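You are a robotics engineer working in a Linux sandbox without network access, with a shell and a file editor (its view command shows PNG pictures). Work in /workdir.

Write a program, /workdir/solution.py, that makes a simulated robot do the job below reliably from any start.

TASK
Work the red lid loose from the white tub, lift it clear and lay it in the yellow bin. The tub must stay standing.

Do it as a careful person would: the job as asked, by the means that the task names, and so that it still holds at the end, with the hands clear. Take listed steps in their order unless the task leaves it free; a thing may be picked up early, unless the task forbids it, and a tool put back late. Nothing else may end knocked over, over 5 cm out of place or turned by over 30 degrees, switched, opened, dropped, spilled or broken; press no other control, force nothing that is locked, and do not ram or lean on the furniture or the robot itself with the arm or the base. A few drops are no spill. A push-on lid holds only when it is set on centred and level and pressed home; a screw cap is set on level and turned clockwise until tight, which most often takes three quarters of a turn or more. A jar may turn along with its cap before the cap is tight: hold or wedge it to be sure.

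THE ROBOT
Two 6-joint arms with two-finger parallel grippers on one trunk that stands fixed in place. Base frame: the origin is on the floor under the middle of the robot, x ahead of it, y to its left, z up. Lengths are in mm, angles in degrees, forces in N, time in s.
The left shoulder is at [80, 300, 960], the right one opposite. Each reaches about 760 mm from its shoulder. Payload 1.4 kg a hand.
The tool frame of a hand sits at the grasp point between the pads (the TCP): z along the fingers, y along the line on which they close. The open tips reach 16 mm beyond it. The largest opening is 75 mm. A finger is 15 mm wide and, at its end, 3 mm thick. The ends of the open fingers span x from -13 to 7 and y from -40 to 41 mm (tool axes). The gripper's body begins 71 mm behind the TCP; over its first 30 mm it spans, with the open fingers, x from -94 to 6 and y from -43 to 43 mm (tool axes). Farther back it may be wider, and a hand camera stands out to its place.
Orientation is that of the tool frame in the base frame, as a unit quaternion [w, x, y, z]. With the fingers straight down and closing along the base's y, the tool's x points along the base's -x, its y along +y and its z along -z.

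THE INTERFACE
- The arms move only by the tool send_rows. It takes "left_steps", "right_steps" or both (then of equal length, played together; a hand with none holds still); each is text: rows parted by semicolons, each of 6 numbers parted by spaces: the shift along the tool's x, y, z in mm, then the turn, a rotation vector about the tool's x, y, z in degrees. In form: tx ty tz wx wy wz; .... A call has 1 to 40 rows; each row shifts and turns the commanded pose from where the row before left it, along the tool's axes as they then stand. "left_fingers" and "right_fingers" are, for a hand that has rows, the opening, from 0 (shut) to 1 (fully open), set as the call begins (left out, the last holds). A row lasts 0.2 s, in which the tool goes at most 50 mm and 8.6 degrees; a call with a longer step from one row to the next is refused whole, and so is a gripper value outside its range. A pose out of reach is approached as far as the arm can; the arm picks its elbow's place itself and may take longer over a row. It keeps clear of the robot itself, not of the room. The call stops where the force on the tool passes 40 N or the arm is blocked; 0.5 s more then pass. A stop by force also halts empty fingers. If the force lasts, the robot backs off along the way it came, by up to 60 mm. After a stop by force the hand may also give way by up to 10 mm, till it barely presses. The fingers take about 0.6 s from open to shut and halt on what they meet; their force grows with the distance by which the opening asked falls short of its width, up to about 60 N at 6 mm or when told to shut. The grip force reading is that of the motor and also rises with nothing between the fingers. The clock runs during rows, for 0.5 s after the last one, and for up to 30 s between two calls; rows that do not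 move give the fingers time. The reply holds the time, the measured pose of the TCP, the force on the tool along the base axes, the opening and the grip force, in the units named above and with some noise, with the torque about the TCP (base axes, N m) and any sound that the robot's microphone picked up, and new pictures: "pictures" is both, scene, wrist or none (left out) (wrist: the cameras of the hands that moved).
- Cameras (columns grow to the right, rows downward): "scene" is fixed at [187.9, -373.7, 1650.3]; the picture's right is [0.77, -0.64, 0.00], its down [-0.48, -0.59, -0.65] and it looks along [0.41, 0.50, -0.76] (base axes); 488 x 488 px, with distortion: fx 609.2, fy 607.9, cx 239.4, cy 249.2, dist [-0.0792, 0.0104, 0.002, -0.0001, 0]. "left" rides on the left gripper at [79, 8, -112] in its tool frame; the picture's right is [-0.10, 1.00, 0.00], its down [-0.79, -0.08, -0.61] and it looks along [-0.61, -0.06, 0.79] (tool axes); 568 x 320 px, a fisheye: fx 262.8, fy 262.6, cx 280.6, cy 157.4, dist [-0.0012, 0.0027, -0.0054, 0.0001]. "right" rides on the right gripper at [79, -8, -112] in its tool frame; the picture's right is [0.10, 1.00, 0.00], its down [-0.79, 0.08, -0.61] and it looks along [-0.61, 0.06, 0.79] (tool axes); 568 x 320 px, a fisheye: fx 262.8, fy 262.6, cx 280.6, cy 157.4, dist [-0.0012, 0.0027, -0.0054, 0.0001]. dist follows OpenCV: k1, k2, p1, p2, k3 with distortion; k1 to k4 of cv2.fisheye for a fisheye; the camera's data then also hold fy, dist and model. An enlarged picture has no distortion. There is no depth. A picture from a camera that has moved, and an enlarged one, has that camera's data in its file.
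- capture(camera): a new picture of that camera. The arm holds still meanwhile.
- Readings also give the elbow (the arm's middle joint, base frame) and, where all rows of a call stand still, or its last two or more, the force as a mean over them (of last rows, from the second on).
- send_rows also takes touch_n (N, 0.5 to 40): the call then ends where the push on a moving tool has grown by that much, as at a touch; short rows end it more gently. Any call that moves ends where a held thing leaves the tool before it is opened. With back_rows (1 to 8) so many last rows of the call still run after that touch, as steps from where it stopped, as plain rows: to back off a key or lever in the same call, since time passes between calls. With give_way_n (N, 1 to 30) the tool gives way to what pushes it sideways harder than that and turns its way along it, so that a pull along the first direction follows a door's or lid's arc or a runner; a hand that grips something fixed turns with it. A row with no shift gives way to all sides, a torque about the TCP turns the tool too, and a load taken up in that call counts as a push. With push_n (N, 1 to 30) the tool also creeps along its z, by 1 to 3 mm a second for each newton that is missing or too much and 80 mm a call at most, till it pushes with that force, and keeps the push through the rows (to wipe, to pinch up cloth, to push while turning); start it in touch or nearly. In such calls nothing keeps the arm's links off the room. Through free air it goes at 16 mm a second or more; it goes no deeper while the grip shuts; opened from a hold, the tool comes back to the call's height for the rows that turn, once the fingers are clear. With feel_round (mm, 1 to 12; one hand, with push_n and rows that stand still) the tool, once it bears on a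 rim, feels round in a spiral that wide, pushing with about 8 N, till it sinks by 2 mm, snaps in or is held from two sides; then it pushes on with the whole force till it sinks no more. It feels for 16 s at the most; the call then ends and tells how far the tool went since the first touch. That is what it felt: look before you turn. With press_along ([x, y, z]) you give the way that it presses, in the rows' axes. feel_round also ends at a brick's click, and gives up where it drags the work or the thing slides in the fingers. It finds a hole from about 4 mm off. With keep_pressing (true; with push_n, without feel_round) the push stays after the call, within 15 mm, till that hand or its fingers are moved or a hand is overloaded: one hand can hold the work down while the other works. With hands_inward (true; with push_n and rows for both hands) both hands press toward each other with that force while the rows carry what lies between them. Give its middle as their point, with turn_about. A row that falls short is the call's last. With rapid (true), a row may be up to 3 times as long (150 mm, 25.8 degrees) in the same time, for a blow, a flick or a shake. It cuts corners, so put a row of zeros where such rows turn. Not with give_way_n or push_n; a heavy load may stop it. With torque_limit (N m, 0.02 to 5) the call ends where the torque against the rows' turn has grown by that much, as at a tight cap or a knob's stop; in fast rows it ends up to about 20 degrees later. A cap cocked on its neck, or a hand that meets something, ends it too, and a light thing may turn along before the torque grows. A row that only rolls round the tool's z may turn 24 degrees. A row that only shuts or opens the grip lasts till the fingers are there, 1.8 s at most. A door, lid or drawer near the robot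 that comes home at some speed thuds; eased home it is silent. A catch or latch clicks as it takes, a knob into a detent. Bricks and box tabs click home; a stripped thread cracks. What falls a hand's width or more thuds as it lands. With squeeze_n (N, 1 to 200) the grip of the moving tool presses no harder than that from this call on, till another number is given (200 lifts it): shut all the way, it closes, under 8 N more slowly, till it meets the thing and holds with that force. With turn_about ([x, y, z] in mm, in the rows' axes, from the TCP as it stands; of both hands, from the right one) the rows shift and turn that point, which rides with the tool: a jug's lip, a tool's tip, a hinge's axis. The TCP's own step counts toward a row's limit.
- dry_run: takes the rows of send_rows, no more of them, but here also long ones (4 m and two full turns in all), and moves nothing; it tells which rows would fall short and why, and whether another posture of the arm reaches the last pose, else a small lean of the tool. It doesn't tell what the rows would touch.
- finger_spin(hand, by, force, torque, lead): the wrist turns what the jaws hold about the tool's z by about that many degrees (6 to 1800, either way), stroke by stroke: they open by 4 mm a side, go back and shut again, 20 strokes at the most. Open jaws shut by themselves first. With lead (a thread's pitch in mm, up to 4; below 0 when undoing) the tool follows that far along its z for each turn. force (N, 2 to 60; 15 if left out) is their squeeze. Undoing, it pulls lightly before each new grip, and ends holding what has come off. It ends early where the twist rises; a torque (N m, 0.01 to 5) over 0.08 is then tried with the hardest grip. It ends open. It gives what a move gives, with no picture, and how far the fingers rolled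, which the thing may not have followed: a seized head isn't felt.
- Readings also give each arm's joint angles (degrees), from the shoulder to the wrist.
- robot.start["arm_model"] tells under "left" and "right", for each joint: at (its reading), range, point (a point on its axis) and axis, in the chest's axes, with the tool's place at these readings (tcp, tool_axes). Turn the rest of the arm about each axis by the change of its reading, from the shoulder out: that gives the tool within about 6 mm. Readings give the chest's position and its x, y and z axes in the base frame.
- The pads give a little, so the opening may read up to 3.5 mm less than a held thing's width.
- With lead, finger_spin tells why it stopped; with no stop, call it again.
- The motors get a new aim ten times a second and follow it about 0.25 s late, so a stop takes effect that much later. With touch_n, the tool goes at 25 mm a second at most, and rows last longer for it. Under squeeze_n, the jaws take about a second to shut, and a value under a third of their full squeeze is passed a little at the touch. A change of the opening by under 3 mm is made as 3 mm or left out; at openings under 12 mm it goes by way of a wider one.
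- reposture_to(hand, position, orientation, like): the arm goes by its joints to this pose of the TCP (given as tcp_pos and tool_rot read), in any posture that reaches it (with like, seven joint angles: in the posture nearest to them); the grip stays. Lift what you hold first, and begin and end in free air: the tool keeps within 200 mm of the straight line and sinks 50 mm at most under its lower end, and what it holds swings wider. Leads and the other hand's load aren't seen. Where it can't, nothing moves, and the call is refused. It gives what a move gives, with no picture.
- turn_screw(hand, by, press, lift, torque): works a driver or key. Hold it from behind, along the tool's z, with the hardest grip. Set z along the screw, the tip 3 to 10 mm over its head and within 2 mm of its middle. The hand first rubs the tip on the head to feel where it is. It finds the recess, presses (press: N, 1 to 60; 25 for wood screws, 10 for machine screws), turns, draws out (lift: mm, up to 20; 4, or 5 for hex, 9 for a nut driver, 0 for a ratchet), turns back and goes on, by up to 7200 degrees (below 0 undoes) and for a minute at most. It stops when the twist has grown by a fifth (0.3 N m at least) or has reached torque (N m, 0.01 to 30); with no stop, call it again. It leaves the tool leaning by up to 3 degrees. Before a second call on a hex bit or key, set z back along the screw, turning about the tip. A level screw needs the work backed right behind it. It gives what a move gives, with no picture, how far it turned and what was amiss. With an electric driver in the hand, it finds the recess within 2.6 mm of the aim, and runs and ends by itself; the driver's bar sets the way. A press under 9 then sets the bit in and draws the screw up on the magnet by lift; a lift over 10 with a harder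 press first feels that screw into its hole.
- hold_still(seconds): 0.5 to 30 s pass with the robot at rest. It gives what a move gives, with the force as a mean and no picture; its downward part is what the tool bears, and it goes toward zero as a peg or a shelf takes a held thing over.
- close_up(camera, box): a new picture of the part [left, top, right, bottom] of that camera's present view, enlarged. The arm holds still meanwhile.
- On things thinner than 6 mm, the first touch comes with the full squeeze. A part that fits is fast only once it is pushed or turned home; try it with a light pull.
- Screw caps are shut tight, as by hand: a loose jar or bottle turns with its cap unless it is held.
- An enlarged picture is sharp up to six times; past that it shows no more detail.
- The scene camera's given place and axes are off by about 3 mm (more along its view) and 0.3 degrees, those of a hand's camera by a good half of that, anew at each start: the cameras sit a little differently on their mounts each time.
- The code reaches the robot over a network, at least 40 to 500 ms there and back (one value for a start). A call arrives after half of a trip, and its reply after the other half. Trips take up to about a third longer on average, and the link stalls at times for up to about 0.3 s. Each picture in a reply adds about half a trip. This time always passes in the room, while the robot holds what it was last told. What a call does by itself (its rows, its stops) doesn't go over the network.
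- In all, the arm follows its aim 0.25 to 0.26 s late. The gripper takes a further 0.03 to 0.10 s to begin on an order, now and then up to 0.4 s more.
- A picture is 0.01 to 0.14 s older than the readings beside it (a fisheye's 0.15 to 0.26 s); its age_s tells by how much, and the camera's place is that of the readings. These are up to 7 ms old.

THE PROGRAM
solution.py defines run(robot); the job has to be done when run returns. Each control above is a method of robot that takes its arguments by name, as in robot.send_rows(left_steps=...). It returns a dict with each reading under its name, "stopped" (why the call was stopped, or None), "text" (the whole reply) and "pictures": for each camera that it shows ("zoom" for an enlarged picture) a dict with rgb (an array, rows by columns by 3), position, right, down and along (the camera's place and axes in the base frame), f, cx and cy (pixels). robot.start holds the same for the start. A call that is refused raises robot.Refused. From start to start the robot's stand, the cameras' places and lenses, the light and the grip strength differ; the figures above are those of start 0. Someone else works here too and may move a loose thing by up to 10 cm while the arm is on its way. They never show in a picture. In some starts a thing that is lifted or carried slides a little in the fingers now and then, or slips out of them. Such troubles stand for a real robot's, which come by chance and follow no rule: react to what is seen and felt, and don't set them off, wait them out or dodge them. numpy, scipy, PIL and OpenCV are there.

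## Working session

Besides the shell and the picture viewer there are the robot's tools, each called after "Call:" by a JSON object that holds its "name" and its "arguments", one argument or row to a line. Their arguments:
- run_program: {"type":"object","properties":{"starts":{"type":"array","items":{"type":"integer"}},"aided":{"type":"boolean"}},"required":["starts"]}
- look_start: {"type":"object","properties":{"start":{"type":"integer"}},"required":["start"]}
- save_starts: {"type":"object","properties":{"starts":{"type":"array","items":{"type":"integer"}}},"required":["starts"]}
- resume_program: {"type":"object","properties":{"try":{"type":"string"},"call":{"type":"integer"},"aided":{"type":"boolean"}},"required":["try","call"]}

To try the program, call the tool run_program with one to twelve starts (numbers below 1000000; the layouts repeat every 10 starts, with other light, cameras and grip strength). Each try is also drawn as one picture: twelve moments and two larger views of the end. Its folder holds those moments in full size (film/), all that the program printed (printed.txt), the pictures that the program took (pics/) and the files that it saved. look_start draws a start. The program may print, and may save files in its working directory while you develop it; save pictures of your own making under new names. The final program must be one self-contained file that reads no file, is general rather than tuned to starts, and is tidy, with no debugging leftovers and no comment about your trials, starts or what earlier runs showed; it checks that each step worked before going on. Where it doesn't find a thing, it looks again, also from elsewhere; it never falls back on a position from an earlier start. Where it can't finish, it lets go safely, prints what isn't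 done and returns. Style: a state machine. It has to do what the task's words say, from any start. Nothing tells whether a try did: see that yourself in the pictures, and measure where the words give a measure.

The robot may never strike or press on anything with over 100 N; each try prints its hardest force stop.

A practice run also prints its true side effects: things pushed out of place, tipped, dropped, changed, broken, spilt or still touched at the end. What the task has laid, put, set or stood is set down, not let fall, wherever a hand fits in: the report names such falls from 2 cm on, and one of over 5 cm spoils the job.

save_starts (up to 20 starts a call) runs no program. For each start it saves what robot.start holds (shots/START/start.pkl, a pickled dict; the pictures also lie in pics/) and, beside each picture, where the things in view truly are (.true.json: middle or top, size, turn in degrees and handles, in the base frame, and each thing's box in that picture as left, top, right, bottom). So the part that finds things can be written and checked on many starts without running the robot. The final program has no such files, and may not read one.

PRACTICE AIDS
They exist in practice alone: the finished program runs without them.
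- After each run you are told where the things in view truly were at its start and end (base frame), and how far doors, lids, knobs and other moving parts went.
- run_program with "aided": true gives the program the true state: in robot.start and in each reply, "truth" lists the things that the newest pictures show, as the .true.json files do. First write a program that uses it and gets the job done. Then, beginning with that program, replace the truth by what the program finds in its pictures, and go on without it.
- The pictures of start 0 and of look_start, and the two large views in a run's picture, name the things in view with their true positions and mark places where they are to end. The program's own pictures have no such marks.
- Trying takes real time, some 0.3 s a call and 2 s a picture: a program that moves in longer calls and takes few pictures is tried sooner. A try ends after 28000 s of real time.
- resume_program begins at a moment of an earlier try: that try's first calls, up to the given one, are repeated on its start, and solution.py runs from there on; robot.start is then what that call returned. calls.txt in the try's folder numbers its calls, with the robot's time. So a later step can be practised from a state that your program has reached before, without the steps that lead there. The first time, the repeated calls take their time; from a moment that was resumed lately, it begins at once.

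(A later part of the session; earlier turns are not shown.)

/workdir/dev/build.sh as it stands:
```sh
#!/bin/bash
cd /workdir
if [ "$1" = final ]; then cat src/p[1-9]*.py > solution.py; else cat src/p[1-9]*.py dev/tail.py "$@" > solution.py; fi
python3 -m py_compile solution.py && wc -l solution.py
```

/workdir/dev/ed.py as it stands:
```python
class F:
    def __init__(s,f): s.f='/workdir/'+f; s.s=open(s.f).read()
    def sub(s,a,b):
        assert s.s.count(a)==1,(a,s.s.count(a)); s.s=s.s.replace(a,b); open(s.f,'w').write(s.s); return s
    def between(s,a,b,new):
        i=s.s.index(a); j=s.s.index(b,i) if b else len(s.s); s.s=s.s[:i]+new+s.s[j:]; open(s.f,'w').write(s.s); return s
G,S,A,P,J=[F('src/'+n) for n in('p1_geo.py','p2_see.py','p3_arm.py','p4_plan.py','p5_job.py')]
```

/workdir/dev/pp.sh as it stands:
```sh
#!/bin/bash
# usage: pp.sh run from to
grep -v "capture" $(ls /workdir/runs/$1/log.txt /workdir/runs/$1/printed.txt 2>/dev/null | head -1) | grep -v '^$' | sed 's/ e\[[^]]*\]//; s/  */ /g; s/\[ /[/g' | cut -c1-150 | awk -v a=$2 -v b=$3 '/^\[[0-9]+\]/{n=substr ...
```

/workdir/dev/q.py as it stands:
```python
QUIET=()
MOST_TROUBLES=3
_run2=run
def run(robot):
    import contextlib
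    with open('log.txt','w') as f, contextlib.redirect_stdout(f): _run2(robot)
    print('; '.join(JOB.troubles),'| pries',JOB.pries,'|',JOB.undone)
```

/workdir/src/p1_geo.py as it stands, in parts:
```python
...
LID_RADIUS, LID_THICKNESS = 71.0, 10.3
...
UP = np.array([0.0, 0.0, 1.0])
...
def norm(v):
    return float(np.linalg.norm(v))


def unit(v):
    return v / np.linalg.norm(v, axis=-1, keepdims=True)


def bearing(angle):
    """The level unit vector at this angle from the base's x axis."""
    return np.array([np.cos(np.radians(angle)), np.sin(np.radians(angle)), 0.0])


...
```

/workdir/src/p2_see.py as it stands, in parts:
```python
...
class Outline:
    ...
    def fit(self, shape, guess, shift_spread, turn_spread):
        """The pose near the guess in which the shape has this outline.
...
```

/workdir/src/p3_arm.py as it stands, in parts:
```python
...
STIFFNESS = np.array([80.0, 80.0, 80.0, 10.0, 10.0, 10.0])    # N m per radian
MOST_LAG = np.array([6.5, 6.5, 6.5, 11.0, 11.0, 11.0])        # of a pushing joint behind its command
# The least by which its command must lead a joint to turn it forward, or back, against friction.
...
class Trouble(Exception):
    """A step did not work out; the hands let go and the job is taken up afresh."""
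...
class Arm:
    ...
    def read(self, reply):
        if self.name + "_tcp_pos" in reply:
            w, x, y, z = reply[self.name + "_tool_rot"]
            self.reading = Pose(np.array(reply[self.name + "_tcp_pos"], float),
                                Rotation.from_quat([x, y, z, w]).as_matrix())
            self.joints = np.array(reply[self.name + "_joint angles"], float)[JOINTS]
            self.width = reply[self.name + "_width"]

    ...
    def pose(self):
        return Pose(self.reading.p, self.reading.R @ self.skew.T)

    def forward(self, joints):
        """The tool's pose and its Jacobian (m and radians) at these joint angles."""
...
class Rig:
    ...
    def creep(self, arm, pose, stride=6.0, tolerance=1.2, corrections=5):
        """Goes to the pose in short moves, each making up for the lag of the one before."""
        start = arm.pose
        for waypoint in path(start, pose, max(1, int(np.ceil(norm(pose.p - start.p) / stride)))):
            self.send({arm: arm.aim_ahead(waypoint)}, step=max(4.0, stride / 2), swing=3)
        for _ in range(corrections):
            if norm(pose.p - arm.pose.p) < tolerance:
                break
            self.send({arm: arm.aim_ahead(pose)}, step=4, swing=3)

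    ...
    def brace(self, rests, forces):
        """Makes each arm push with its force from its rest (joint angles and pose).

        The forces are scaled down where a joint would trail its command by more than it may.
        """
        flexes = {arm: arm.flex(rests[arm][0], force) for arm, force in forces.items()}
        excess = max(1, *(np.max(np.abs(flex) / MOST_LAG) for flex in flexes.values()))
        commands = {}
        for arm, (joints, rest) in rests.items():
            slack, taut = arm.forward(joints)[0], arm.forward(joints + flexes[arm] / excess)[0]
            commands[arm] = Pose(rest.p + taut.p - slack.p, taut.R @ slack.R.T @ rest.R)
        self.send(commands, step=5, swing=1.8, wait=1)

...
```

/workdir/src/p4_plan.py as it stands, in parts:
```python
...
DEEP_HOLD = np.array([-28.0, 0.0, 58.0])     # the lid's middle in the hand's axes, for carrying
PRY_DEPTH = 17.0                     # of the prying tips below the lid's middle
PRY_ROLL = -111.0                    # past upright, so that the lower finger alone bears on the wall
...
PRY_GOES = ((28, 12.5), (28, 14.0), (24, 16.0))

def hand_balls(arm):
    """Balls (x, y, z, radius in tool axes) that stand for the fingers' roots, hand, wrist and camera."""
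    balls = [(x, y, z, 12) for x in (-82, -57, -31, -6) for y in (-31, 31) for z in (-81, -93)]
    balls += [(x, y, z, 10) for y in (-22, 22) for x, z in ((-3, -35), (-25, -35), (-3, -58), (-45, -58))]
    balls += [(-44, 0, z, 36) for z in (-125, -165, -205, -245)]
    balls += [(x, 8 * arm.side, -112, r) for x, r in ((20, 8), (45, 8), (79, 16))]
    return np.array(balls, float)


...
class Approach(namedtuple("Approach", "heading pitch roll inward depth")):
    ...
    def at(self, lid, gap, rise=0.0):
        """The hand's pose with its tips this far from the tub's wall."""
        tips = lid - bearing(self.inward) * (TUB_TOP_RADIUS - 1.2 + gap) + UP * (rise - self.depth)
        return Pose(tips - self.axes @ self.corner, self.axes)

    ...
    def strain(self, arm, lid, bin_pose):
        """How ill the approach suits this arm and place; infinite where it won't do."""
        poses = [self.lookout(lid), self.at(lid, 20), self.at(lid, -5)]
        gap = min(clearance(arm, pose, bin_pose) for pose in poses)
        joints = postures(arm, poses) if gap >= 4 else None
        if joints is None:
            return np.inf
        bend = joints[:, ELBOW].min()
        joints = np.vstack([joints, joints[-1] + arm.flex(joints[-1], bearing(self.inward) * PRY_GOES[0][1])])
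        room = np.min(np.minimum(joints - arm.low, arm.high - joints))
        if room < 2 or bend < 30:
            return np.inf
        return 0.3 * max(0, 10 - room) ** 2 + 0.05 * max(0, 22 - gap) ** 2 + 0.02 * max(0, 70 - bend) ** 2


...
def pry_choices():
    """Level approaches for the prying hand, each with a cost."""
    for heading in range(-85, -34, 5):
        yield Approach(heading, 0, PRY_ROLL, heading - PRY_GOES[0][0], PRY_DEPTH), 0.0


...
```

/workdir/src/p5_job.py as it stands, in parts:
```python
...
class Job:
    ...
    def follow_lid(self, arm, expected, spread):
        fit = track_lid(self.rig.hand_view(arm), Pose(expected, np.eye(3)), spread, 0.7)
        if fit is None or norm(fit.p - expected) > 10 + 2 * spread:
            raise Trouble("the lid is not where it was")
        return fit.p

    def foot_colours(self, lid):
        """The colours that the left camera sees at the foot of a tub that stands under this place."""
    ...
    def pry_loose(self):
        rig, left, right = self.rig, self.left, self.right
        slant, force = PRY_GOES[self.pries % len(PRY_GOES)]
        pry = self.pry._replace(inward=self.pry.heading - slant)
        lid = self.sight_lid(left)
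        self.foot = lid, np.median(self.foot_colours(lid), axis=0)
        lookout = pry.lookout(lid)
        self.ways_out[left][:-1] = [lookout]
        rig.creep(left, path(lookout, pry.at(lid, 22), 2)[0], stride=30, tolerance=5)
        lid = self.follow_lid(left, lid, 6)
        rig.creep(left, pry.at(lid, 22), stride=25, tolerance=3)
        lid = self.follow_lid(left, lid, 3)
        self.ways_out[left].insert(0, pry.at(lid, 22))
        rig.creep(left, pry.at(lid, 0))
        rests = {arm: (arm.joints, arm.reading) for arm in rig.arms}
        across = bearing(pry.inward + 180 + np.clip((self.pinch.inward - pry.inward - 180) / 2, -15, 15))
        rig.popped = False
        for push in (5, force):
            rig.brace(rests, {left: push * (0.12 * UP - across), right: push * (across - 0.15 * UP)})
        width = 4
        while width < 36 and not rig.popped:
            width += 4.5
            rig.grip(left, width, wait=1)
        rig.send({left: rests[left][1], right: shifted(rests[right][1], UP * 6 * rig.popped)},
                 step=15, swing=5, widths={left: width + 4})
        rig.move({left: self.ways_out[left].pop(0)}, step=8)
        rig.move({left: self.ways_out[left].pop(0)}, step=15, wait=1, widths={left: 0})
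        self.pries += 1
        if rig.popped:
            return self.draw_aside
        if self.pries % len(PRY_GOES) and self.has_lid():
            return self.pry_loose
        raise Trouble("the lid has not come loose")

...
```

```bash
cd /workdir; cat dev/tail.py; echo ------; cat dev/x5.py; echo -----; ls dev; dev/pp.sh 031_start3 0 200 | head -150
```

```text
# ======== DEV ONLY ========
import pickle,inspect,json
np.set_printoptions(precision=1,suppress=True,linewidth=200)
QUIET=()
class Spy:
    def __init__(s,r):
        s.r=r; s.start=dict(r.start); s.Refused=r.Refused; s.n=0; s.truth={}; s.last={}
        if 'arm_model' not in s.start:
            z=pickle.load(open('/workdir/shots/0/start.pkl','rb'))
            for k in('arm_model','chest position','chest axes'): s.start.setdefault(k,z[k])
        s.tr(r.start)
    def tr(s,rep):
        tr=rep.get('truth')
        if not tr: return
        for t in (tr['things'] if isinstance(tr,dict) else tr): s.truth[t['name']]=t
        o=''
        for k in('stock tub','stock tub lid','dispatch bin'):
            t=s.truth.get(k)
            if t:
                x=f" {k[-3:]} {np.array(t['centre'],int)} t{t.get('tilt')} y{t.get('yaw'):.0f}"
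                if x!=s.last.get(k): o+=x
                s.last[k]=x
        if o: print('      T',o)
    def __getattr__(s,name):
        def call(**kw):
            rep=getattr(s.r,name)(**kw); s.n+=1
            who=[f.function for f in inspect.stack()[1:6] if f.function not in('send','call','run','_run','<module>')][:2]
            if name=='send_rows':
                for a in JOB.rig.arms:
                    if a.name+'_steps' in kw:
                        q0=a.joints; p0=a.reading; a.read(rep); J=a.forward(a.joints)[1]
                        tw=lambda A,B: np.degrees(np.linalg.solve(J,np.r_[(A.p-B.p)/1000,np.radians(turn_vector(A.R@B.R.T))]))
                        open('joints.jsonl','a').write(json.dumps(dict(n=s.n,arm=a.name,who=who,q=a.joints.tolist(),dq=(a.joints-q0).tolist(),lag=tw(a.command,a.reading).tolist(),e=(a.reading.p-a.command.p).tolist()))+'\n')
                for a in JOB.rig.arms:
                    h=a.name
                    if h+'_steps' in kw and who[0] not in QUIET:
                        a.read(rep)
                        print(f"[{s.n}] {rep['t']:.0f}s {'<'.join(who)} {h[0]} p{a.pose.p} a{hand_angles(a.pose.R)} e{a.reading.p-a.command.p} F{np.array(rep[h+'_force'])} w{a.width} g{rep[h+'_gripper_force']:.0f}")
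            else: print(f"[{s.n}] {name} {kw} {'<'.join(who)}")
            if rep.get('stopped'): print('     STOP',rep['stopped'])
            for l in rep['text'].split('\n'):
                if l.startswith('heard') or 'reach' in l or 'left the' in l or 'slip' in l: print('     |',l[:300])
            if who[0] not in QUIET: s.tr(rep)
            return rep
        return call
def _wrap(name):
    f=globals()[name]
    def g(*a,**k):
        r=f(*a,**k)
        print('        ',name,'None' if r is None else f"{r.p} t{tilt_of(r):.0f} rot{turn_vector(r.R)} cost {r.cost:.1f} mis {r.misfit:.2f} seen {r.seen:.2f}")
        return r
    globals()[name]=g
for _n in('find_lid','track_lid','find_bin','find_held_lid'): _wrap(_n)
_plan=Job.plan
def _p(s):
    r=_plan(s); print('   PLAN',np.array(s.pinch),np.array(s.pry),'skew',turn_vector(s.right.skew),turn_vector(s.left.skew),'off',list(s.offsets.values())); return r
Job.plan=_p
_init=Job.__init__
def _i(s,r):
    global JOB
    JOB=s; _init(s,r)
Job.__init__=_i
_run=run
def run(robot):
    _run(Spy(robot))
------
START=5
MOST_LAG=np.array([9,9,9,11.5,11.5,11.5])
K=dict(wmax=38,up=.18)
CONF=[(mk(-65,28,10.5,14),12,dict(K,extra=6,zoom=(0,2,3,4,5,6)))]
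-----
build.sh
col.py
e1.py
e2.py
e3.py
e4.py
e5.py
e6.py
ed.py
geo.py
jl.py
js.py
kin.py
lib.py
mont.py
pp.sh
q.py
stiff.py
t1.py
t2.py
t3.py
t4.py
t5.py
t6.py
t7.py
t8.py
t9.py
tail.py
tv.py
x1.py
x2.py
x2_base.py
x3.py
x3_base.py
x4.py
x5.py
x5_base.py
 T tub [650 100 850] t0 y90 lid [650 100 898] t0 y90 bin [690 -170 840] t0 y90
[1] 2s move<park l p[329.5 184.2 1035.7] a[-29.7 60.8 -0.1] F[-2.1 1.1 -4.5] w75.0 g0
[1] 2s move<park r p[329.4 -182.1 1035.7] a[29.4 60.5 0.2] F[-1.6 -1.2 -3. ] w75.0 g0
 find_lid [648.7 96.2 893.5] t0 rot[-0.2 0.3 0. ] cost 1.6 mis 0.14 seen 0.98
 find_bin [690.6 -173.6 791.7] t0 rot[0. 0. 0.6] cost 10.4 mis 0.34 seen 0.68
 PLAN [45. 0. -90. 80. 0.] [-65. 0. -111. -93. 17.] skew [0. 0. 0.] [0. 0. 0.] off []
[3] 7s move<stage l p[545.4 218. 984. ] a[-45.4 28.8 -80.7] F[-2.7 -0.4 1.2] w0.0 g42
[3] 7s move<stage r p[543. -26.1 984.6] a[31.7 28.4 -80.5] F[-3.8 -3.4 0.8] w31.7 g0
[4] 9s move<stage l p[578.2 199.3 937.5] a[-64.8 4.3 -90.3] F[-4.1 -0.3 2.6] w0.0 g42
[4] 9s move<stage r p[574.9 -3.7 937.3] a[44.7 4.2 -89.6] F[-0.4 -0.3 0.8] w31.7 g0
 find_lid [654.9 98.7 891. ] t2 rot[-0.1 2. 0. ] cost 4.6 mis 0.21 seen 0.98
 find_lid [649.9 97.1 907.6] t5 rot[4.9 1.6 0. ] cost 5.3 mis 0.25 seen 0.98
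 PLAN [45. 0. -90. 80. 0.] [-65. 0. -111. -93. 17.] skew [2.3 -0.4 4.6] [-0.8 0.1 -1.8] off [array([7.8, 2.5, 0. ]), array([2.1, -1.9, 7.6])]
[8] 11s move<stage l p[586.8 201.2 940.3] a[-64.8 3.7 -89.2] F[-5.9 -1.2 1.1] w0.0 g41
[8] 11s move<stage r p[576.3 -5.3 943.4] a[45. 4.5 -90.2] F[-4.3 -2.3 3.5] w31.7 g0
 find_lid [651.4 95.2 901. ] t0 rot[0.3 0.1 0. ] cost 5.2 mis 0.25 seen 0.97
[10] 13s creep<take_rim r p[593.6 -3.8 930.3] a[44.8 3.1 -90.2] F[-3.9 -2.5 3. ] w31.7 g0
[11] 14s creep<take_rim r p[611.5 -2.3 915.5] a[45. 1.5 -90.2] F[-4.4 -1.9 3.3] w31.7 g0
[12] 15s creep<take_rim r p[629. -1.4 901.4] a[45.3 -0.2 -90.2] F[-6.2 -1.8 4.4] w31.7 g0
 track_lid [650. 94.8 901.4] t1 rot[0.4 -0.3 0. ] cost 4.3 mis 0.23 seen 1.01
[14] 17s creep<take_rim r p[628.9 4.3 900.5] a[45.4 -0.2 -89.9] F[-4. -2.1 2.6] w31.7 g0
[15] 18s creep<take_rim r p[630.6 11.4 903.6] a[45.2 -0.5 -90.1] F[-4.3 -1.8 2.2] w31.7 g0
[16] 19s creep<take_rim r p[630.9 15. 898.6] a[45.2 0.3 -89.8] F[-3.6 -2. 1.8] w31.7 g0
[17] 20s creep<take_rim r p[631.8 22.5 903.7] a[44.8 -0.1 -90. ] F[-1.5 -2.3 2.9] w31.7 g0
 T tub [650 102 850] t0 y90 lid [650 102 898] t0 y90
[18] 21s creep<take_rim r p[630.6 23. 902. ] a[45.1 -0.3 -90.3] F[3.8 3.1 -0.6] w31.7 g0
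 track_lid [648. 99.3 902. ] t0 rot[0.2 -0.3 0. ] cost 5.8 mis 0.23 seen 1.02
[20] 24s grip<take_rim r p[630.9 22.5 903.1] a[45.1 -0.6 -90.4] F[1. 0.2 1.5] w9.9 g54
 T tub [651 103 850] t0 y90 lid [650 103 898] t0 y90
 find_held_lid [647.9 99.9 901.6] t1 rot[0.5 -0.2 -44.9] cost 13.8 mis 0.38 seen 1.04
 find_lid [652.2 105. 894.9] t1 rot[-0.5 0.6 0. ] cost 8.3 mis 0.24 seen 0.99
[24] 26s creep<pry_loose l p[604.3 205.7 924.5] a[-64.7 2.8 -93.9] F[-7.7 -1.6 2.9] w0.0 g42
[25] 27s creep<pry_loose l p[619.9 207.7 907.8] a[-65.2 1.8 -100.1] F[-8.3 -1.8 3.8] w0.0 g42
 track_lid [650.1 105.1 894.4] t0 rot[-0.3 0.2 0. ] cost 12.7 mis 0.33 seen 0.86
[27] 29s creep<pry_loose l p[637.5 207.7 893.8] a[-65. 0.7 -105.2] F[-3.6 -1.3 3.6] w0.0 g42
[28] 30s creep<pry_loose l p[653.8 208.8 875.5] a[-65. -0.1 -110.8] F[-3.8 0.5 3.7] w0.0 g42
 track_lid [649.5 107.9 894. ] t1 rot[0.2 -0.7 0. ] cost 4.9 mis 0.21 seen 0.60
[30] 32s creep<pry_loose l p[653.5 203.2 876.9] a[-65.3 -0.3 -110.3] F[4.6 2. -1.6] w0.0 g42
[31] 33s creep<pry_loose l p[651.6 197.2 872.2] a[-65. 0.1 -111.2] F[1.2 0.6 -1.6] w0.0 g42
[32] 34s creep<pry_loose l p[652. 193.6 873.8] a[-64.9 -0. -111.2] F[1.3 0.8 -1.2] w0.0 g42
[33] 35s creep<pry_loose l p[651.2 188. 876.5] a[-65.1 -0.1 -111. ] F[8.2 1.4 -4.1] w0.0 g42
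[34] 37s creep<pry_loose l p[650.6 187.8 873.3] a[-64.7 0.1 -110.9] F[1.6 -0.3 1.4] w0.0 g41
 T tub [650 103 850] t0 y90
[35] 38s creep<pry_loose l p[651.3 188. 874.4] a[-65. 0. -111.4] F[-5.8 -0.4 2.6] w0.0 g42
[36] 40s brace<pry_loose l p[649. 183.1 874.7] a[-65.8 -0.1 -111.2] F[-0.4 3.4 -0.2] w0.0 g42
[36] 40s brace<pry_loose r p[628.4 26.9 903.4] a[45.9 -0.8 -90.1] F[-0.8 -4.8 0.9] w9.9 g54
 T tub [649 104 850] t0 y90 lid [649 104 898] t0 y90
[37] 44s brace<pry_loose l p[647.4 180.5 874.8] a[-66.5 0. -111.4] F[-1.4 9.7 -0.5] w0.0 g42
[37] 44s brace<pry_loose r p[626.2 30.6 902.9] a[46.6 -0.7 -90. ] F[-1.6 -11. 2.7] w9.9 g54
 T tub [649 104 850] t0 y91 lid [649 104 898] t0 y91
[38] 45s grip<pry_loose l p[646.3 180.2 874.2] a[-66.9 0. -111.3] F[-2.2 11.1 -1.8] w8.3 g2
[39] 46s grip<pry_loose l p[645.9 180. 874.2] a[-67. 0. -111.5] F[-1.4 10.7 -0.1] w13.1 g0
[40] 47s grip<pry_loose l p[645.7 179.7 874. ] a[-67.1 0.1 -111.4] F[-2.9 10.4 -0.3] w16.8 g0
[41] 49s grip<pry_loose l p[645.4 179.6 874.5] a[-67.2 0.1 -111.3] F[2.2 10.2 -2.1] w21.4 g0
 T tub [649 104 851] t0 y91 lid [649 104 898] t0 y90
[42] 50s grip<pry_loose l p[644.9 179.5 873.6] a[-67.4 0.1 -111.3] F[3.8 9.9 -3.2] w26.2 g0
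 T tub [649 104 851] t0 y90
[43] 51s grip<pry_loose l p[644.4 179. 873.2] a[-67.6 0.1 -111.9] F[-3.6 10.6 -0.5] w30.8 g0
 T tub [650 104 852] t1 y90 lid [649 104 900] t1 y90
[44] 52s grip<pry_loose l p[643.8 179. 872.5] a[-67.6 0.1 -111.3] F[4.1 10.6 -2.6] w35.4 g0
 T tub [650 104 853] t1 y90 lid [649 104 901] t1 y90
[45] 54s grip<pry_loose l p[643.6 178.8 873.7] a[-67.6 -0.2 -110.6] F[0.1 10.4 -0.6] w39.8 g0
 T tub [650 105 856] t2 y90 lid [649 104 904] t2 y90
[46] 56s pry_loose l p[647.1 186.2 874.5] a[-66.3 -0.2 -110.1] F[-2.4 -1.4 0.4] w43.7 g0
[46] 56s pry_loose r p[630.6 21.8 909.4] a[45.1 -2. -90.7] F[0.5 0. 0.1] w9.9 g53
 T tub [651 104 859] t2 y90 lid [650 103 907] t2 y90
[47] 57s move<pry_loose l p[653.2 210.3 879.9] a[-64.9 -0.3 -109.7] F[-5.6 -1. 1.9] w43.9 g0
 T tub [650 105 852] t1 y90 lid [649 104 900] t1 y90
[48] 59s move<pry_loose l p[583.3 206.4 930. ] a[-65.2 3.8 -90.6] F[8.3 1. -4.6] w0.0 g37
 find_lid [652.2 107.3 896.7] t1 rot[1. -0.8 0. ] cost 8.5 mis 0.23 seen 0.99
[51] 61s creep<pry_loose l p[601.8 206.6 920.4] a[-65.1 2.5 -95.3] F[-9.3 -0.8 3.6] w0.0 g37
 T lid [649 104 899] t1 y90
[52] 62s creep<pry_loose l p[618.9 208.8 909.9] a[-65. 2. -100.1] F[-7.2 0.3 2.5] w0.0 g38
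 T tub [650 104 851] t1 y90
 track_lid [649.8 103.4 896.6] t0 rot[-0.1 0.1 0. ] cost 10.0 mis 0.29 seen 0.85
[54] 64s creep<pry_loose l p[637.3 209.4 896.1] a[-64.9 0.8 -105.5] F[-9.6 -0.2 3.3] w0.0 g37
[55] 65s creep<pry_loose l p[654.1 204.4 878.4] a[-65. -0.2 -110.8] F[-12.4 -1.4 6.6] w0.0 g38
 track_lid [649.8 108.3 896.6] t1 rot[0.2 -0.5 0. ] cost 5.9 mis 0.22 seen 0.62
[57] 67s creep<pry_loose l p[653.9 198.9 880.5] a[-65.3 -0.4 -110.1] F[9.7 1.9 -3.6] w0.0 g37
[58] 68s creep<pry_loose l p[650.6 194. 873.6] a[-64.9 -0.1 -111.2] F[6.1 0.6 -2.6] w0.0 g37
[59] 69s creep<pry_loose l p[651.7 189.1 875.5] a[-65.1 0.1 -111.1] F[3.1 0.9 -2.8] w0.0 g37
 T tub [649 104 851] t1 y90
[60] 70s creep<pry_loose l p[651.1 188.3 881.6] a[-65. -0. -110.8] F[5.7 1.1 -3.5] w0.0 g37
[61] 72s creep<pry_loose l p[653.3 188.3 881.2] a[-65. -0.3 -110.1] F[-8. 0.2 6.2] w0.0 g36
[62] 73s creep<pry_loose l p[651.9 188.1 877.8] a[-64.8 -0. -110.7] F[11.2 0.9 -6.2] w0.0 g37
[63] 76s brace<pry_loose l p[650.2 184.7 877.5] a[-65.6 -0. -110.9] F[-6.1 3.4 1.6] w0.0 g37
[63] 76s brace<pry_loose r p[627.4 27.6 903.3] a[46.2 -0.7 -90.1] F[1.3 -3. 0.4] w9.9 g54
 T tub [648 105 851] t1 y91 lid [648 105 899] t1 y90
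[64] 79s brace<pry_loose l p[648.6 181.5 877.4] a[-66.2 -0.1 -110.9] F[-1.9 11.2 0.1] w0.0 g37
[64] 79s brace<pry_loose r p[624.7 31.6 903. ] a[46.8 -0.8 -90. ] F[-0.4 -11.3 1.4] w9.9 g54
 T lid [647 105 899] t1 y91
[65] 80s grip<pry_loose l p[647.9 181.1 876.7] a[-66.4 0.1 -110.6] F[-1.2 10.1 -1.8] w8.5 g2
 T lid [648 105 899] t1 y90
[66] 82s grip<pry_loose l p[647.4 180.9 877. ] a[-66.3 -0.1 -110.6] F[1.4 11.6 -2.4] w13.1 g0
 T tub [648 105 851] t1 y90 lid [648 104 899] t1 y90
[67] 83s grip<pry_loose l p[647.3 180.5 877. ] a[-66.5 -0.1 -110.8] F[0.8 10.9 -1.7] w16.8 g0
 T tub [649 105 851] t1 y90
[68] 84s grip<pry_loose l p[646.8 180.5 877.4] a[-66.6 -0.2 -110.8] F[-3.3 11.9 -0.1] w21.4 g0
[69] 85s grip<pry_loose l p[646.1 180.1 876. ] a[-66.9 0.1 -110.8] F[-1.6 11.5 -0.9] w26.2 g0
[70] 86s grip<pry_loose l p[645.6 180. 875.7] a[-67.1 -0.1 -111. ] F[0. 11.2 -0.8] w31.1 g0
 T tub [649 105 853] t2 y90 lid [649 104 901] t2 y90
[71] 88s grip<pry_loose l p[644.9 179.8 875.1] a[-67.2 -0. -111.3] F[-2.3 11.3 -0.5] w34.5 g0
 T tub [649 105 854] t2 y90 lid [649 104 902] t2 y90
[72] 89s grip<pry_loose l p[644.4 179.7 873.6] a[-67.5 0.2 -111.3] F[-2.6 11.7 -1.1] w39.3 g0
 T tub [649 106 854] t2 y90
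[73] 91s pry_loose l p[648. 186.7 874.8] a[-65.7 -0.1 -110.9] F[-7. -1.9 1.7] w44.2 g0
[73] 91s pry_loose r p[628.9 22.9 908. ] a[45.4 -1.7 -90.6] F[-4.3 -1.3 2.3] w9.9 g54
 T tub [650 105 858] t3 y90 lid [649 103 906] t3 y90
[74] 92s move<pry_loose l p[653.3 210.4 881.6] a[-64.8 -0.1 -110.7] F[-7.9 -1. 2.8] w44.4 g0
 T tub [650 104 852] t2 y90 lid [649 103 900] t2 y90
[75] 94s move<pry_loose l p[581.8 207.1 935.7] a[-65.4 3.9 -90.4] F[5.2 0.4 -0.5] w0.0 g42
 T tub [649 104 852] t2 y90
 find_lid [650.1 106.9 898.4] t1 rot[0.6 0. 0. ] cost 8.4 mis 0.27 seen 0.99
[78] 96s creep<pry_loose l p[597.9 207.5 925.9] a[-65.3 2.4 -95.3] F[-3.5 -0.7 1.8] w0.0 g42
[79] 98s creep<pry_loose l p[614.6 209.2 912.1] a[-64.9 1.8 -99.8] F[-5.2 0.5 1.5] w0.0 g41
 track_lid [646.3 104.4 899.2] t0 rot[-0.1 0.4 0. ] cost 11.2 mis 0.23 seen 0.86
[81] 99s creep<pry_loose l p[628.3 207.7 897.3] a[-64.8 0.8 -105. ] F[-6.9 -0.1 2.9] w0.0 g42
[82] 100s creep<pry_loose l p[645.6 207.9 881.8] a[-65.1 -0.3 -110.3] F[-8.9 0.2 4.3] w0.0 g42
[83] 102s creep<pry_loose l p[642. 205.9 876.9] a[-65.1 -0.1 -111. ] F[0.7 -0.2 -0.2] w0.0 g42
[84] 103s creep<pry_loose l p[643.5 207.2 880.2] a[-64.9 -0.1 -110.8] F[0.4 0. -3.7] w0.0 g42
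 track_lid [648. 109.8 898.9] t1 rot[0.2 -0.7 0. ] cost 6.3 mis 0.21 seen 0.67
[86] 104s creep<pry_loose l p[644.5 201.8 884.2] a[-65. -0.3 -110.8] F[1.4 0.3 -3. ] w0.0 g42
[87] 106s creep<pry_loose l p[643.9 195.5 879.4] a[-64.9 0.1 -110.9] F[-5.7 -0.4 3.3] w0.0 g42
 T tub [649 105 852] t2 y90
[88] 107s creep<pry_loose l p[644.9 190. 879.7] a[-65.1 0.1 -110.7] F[-6.5 -1.2 3.7] w0.0 g42
[89] 110s brace<pry_loose l p[643.5 184.6 879.8] a[-66. 0.1 -111. ] F[-5.9 3.5 1.6] w0.0 g42
[89] 110s brace<pry_loose r p[625.9 28.7 903.2] a[46.6 -0.6 -90.3] F[-3.1 -6.2 2.7] w9.9 g54
 T tub [647 107 852] t2 y90 lid [647 106 900] t2 y90
[90] 113s brace<pry_loose l p[641.7 182. 880.6] a[-66.4 -0.1 -110.7] F[0.4 11.3 -0.9] w0.0 g42
[90] 113s brace<pry_loose r p[623.3 32.5 902.9] a[47.1 -0.7 -90.2] F[-0.7 -10.4 0.6] w9.9 g54
 T tub [647 107 852] t2 y91 lid [646 106 899] t2 y90
[91] 115s grip<pry_loose l p[641. 181.8 880.8] a[-66.6 -0.2 -110.6] F[0.7 10.3 -0.5] w8.5 g2
 T lid [646 106 900] t2 y90
[92] 116s grip<pry_loose l p[640.9 181.5 881. ] a[-66.7 -0.3 -110.5] F[0.6 11.3 -1. ] w13.1 g0
[93] 117s grip<pry_loose l p[640.5 181.4 881. ] a[-66.7 -0.3 -110.6] F[3.5 11.3 -2.2] w16.6 g0
[94] 119s grip<pry_loose l p[640.2 181.2 880.2] a[-67. -0.1 -111. ] F[-0.8 10.1 -0.9] w21.4 g0
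 T tub [647 107 852] t2 y90 lid [647 106 900] t2 y90
[95] 120s grip<pry_loose l p[639.2 181. 878.3] a[-67.2 0.2 -110.9] F[0.8 10.2 -1.4] w26.2 g0
[96] 121s grip<pry_loose l p[638.7 180.9 877.7] a[-67.2 0.3 -111.2] F[1.7 11. -2. ] w30.8 g0
 T tub [647 108 854] t3 y90 lid [647 105 901] t3 y90
[97] 122s grip<pry_loose l p[638.4 180.1 877.6] a[-67.3 0.2 -111.3] F[-0.9 11.7 -0.9] w35.4 g0
 | heard: pop
 T tub [647 107 854] t3 y90 lid [647 105 903] t3 y90
[98] 124s pry_loose l p[642. 187. 877.7] a[-66. 0.2 -111. ] F[-9.5 -1.1 3.9] w39.3 g0
[98] 124s pry_loose r p[627.2 23. 906. ] a[45.6 -1.2 -90. ] F[-1.2 -1.4 -0.4] w9.9 g54
 T tub [648 104 850] t0 y89 lid [647 103 905] t4 y90
[99] 126s move<pry_loose l p[645.3 209.8 880.8] a[-64.8 0.2 -111.1] F[-2.4 -0.8 1.2] w39.6 g0
 T lid [647 104 903] t3 y90
[100] 128s move<pry_loose l p[580.4 207.3 936.2] a[-65.2 4. -90.7] F[5. 0.6 -1.9] w0.0 g36
 find_held_lid [645.3 100.4 906.6] t3 rot[3.2 -0.3 -44.3] cost 10.1 mis 0.27 seen 1.01
```

View /workdir/start0/pics/000_scene.png

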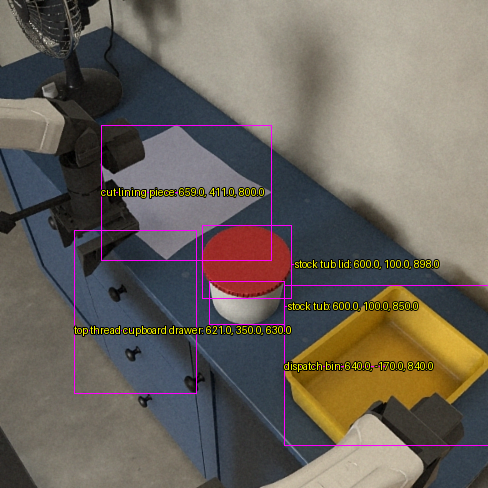

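```bash
cd /workdir; cat dev/x5_base.py; ls runs | tail -20; cat runs/037_start5/printed.txt | cut -c1-200 | tail -40
```

```text
import contextlib
def mk(heading,slant,lean,depth,pitch=0):
    lead=np.sin(np.radians(lean))+np.sin(np.radians(pitch))*np.cos(np.radians(slant))
    return Approach(heading,pitch,-90-np.degrees(np.arcsin(lead/np.sin(np.radians(slant)))),heading-slant,depth)
OUT=[]
def begin(robot,start):
    z=pickle.load(open(f'/workdir/shots/{start}/start.pkl','rb'))
    r=Spy(robot)
    for k in('arm_model','chest position','chest axes'): r.start[k]=z[k]
    job=Job(r); job.r0=job.right.reading
    job.L=job.sight_lid(job.left); job.L=job.sight_lid(job.left); job.first=True
    return job
def tubz(job): return job.rig.robot.truth['stock tub']['centre'][2]-850
def attempt(job,pry,N,pinch_in=80,wmax=40,up=.12,w0=0,step=4.5,extra=0,zoom=()):
    rig=job.rig; left,right=job.left,job.right; lid=job.L
    if job.first:
        rig.creep(left,path(pry.lookout(lid),pry.at(lid,22),2)[0],stride=30,tolerance=5); lid=job.follow_lid(left,lid,6); job.first=False
    rig.grip(left,w0,wait=1)
    rig.creep(left,pry.at(lid,18),stride=25,tolerance=2)
    lid=job.L=job.follow_lid(left,lid,3)
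    rig.creep(left,pry.at(lid,0))
    rests={arm:(arm.joints,arm.reading) for arm in rig.arms}
    across=bearing(pry.inward+180+np.clip((pinch_in-pry.inward-180)/2,-15,15)); rig.popped=False
    for f in (4,N): rig.brace(rests,{left:f*(up*UP-across),right:f*(across-(up+.03)*UP)})
    r1=right.reading.p
    if extra: rig.brace({left:rests[left]},{left:(N+extra)*(up*UP-across)})
    moved=right.reading.p-r1
    lag=[np.abs(a.flex(rests[a][0],across*N)/MOST_LAG).max() for a in rig.arms]
    zs=[];ls=[];ts=[]; w=max(4,w0); p0=left.pose.p
    while w<wmax and not rig.popped:
        if len(zs) in zoom: rig.robot.close_up(camera='left',box=[225,80,335,165])
        w+=step; rig.grip(left,w,wait=1); zs.append(left.pose.p[2]-lid[2]); ls.append(w-left.width); ts.append(tubz(job))
    OUT.append(f"{np.array(pry)} N{N} {'POP' if rig.popped else 'no'} w{left.width} ex{max(lag):.1f} mv{moved} z {zs[0]:.0f}>{zs[-1]:.0f} lag {' '.join('%d'%round(10*x) for x in ls)} tub {' '.join('%d'%x for x in ts)}")
    if not rig.popped:
        rig.send({left:rests[left][1],right:job.r0},step=15,swing=5)
        rig.move({left:pry.at(lid,18)},step=10)
    return rig.popped
def run(robot):
    with open('log.txt','w') as f, contextlib.redirect_stdout(f):
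        job=begin(robot,START)
        try:
            for c,N,*k in CONF:
                if attempt(job,c,N,**(k[0] if k else {})): break
        except Trouble as e: OUT.append(str(e))
    print('\n'.join(OUT))
028_start2
028_start3
028_start4
028_start6
028_start7
029_start4
030_start4
030_start6
031_start2
031_start3
031_start5
031_start6
031_start7
031_start8
032_start3
033_start3
034_start3
035_start3
036_start5
037_start5
[ -65.     0.  -112.8  -93.    14. ] N12 POP w12.9 ex0.8 mv[ 0.8 -1.3 -0.3] z -13>-12 lag 5 1 tub 1 1
```

```bash
cd /workdir; cp -r src src_v3; cat > /tmp/e.py <<'EOF'
exec(open('/workdir/dev/ed.py').read())
A.sub("MOST_LAG = np.array([6.5, 6.5, 6.5, 11.0, 11.0, 11.0])        # of","MOST_LAG = np.array([9.0, 9.0, 9.0, 11.0, 11.0, 11.0])        # of")
A.sub("if norm(pose.p - arm.pose.p) < tolerance:","if norm((pose.p - arm.pose.p) / tolerance) < 1:")
P.between("PRY_DEPTH = 17.0","\n\ndef hand_balls",'''PRY_DEPTHS = (17.0, 19.0, 15.5)      # of the prying tips below the lid's middle, from one go to the next
PRY_SLANT = 28.0                     # between the prying fingers and the wall's normal
PRY_ROLL = -111.0                    # past upright, so that the lower finger alone bears on the wall
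BRACING_FORCE, PRY_FORCE = 12.0, 18.0        # friction in the bracing arm takes up the difference
''')
P.sub("bearing(self.inward) * PRY_GOES[0][1])","bearing(self.inward) * BRACING_FORCE)")
P.sub("heading - PRY_GOES[0][0], PRY_DEPTH)","heading - PRY_SLANT, PRY_DEPTHS[0])")
J.sub('''            raise Trouble("the lid is not where it was")
        return fit.p
''','''            raise Trouble("the lid is not where it was")
        near_edge = LID_RADIUS * unit((arm.pose.p - fit.p) * [1, 1, 0])
        return fit.p + fit.R @ near_edge - near_edge
''')
J.sub('''        slant, force = PRY_GOES[self.pries % len(PRY_GOES)]
        pry = self.pry._replace(inward=self.pry.heading - slant)
''','''        pry = self.pry._replace(depth=PRY_DEPTHS[self.pries % len(PRY_DEPTHS)])
''')
J.sub("rig.creep(left, pry.at(lid, 0))","rig.creep(left, pry.at(lid, 0), tolerance=[4, 4, 1.8])")
J.sub('''        for push in (5, force):
            rig.brace(rests, {left: push * (0.12 * UP - across), right: push * (across - 0.15 * UP)})
''','''        for push in (5, BRACING_FORCE):
            rig.brace(rests, {left: push * (0.12 * UP - across), right: push * (across - 0.15 * UP)})
        rig.brace(rests, {left: PRY_FORCE * (0.12 * UP - across)})
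''')
J.sub("while width < 36 and","while width < 42 and")
J.sub("self.pries % len(PRY_GOES) and","self.pries % len(PRY_DEPTHS) and")
A.sub('''        for arm, (joints, rest) in rests.items():
            slack, taut = arm.forward(joints)[0], arm.forward(joints + flexes[arm] / excess)[0]
''','''        for arm, flex in flexes.items():
            joints, rest = rests[arm]
            slack, taut = arm.forward(joints)[0], arm.forward(joints + flex / excess)[0]
''')
EOF
python3 /tmp/e.py; dev/build.sh dev/q.py
```

```text
1026 solution.py
```

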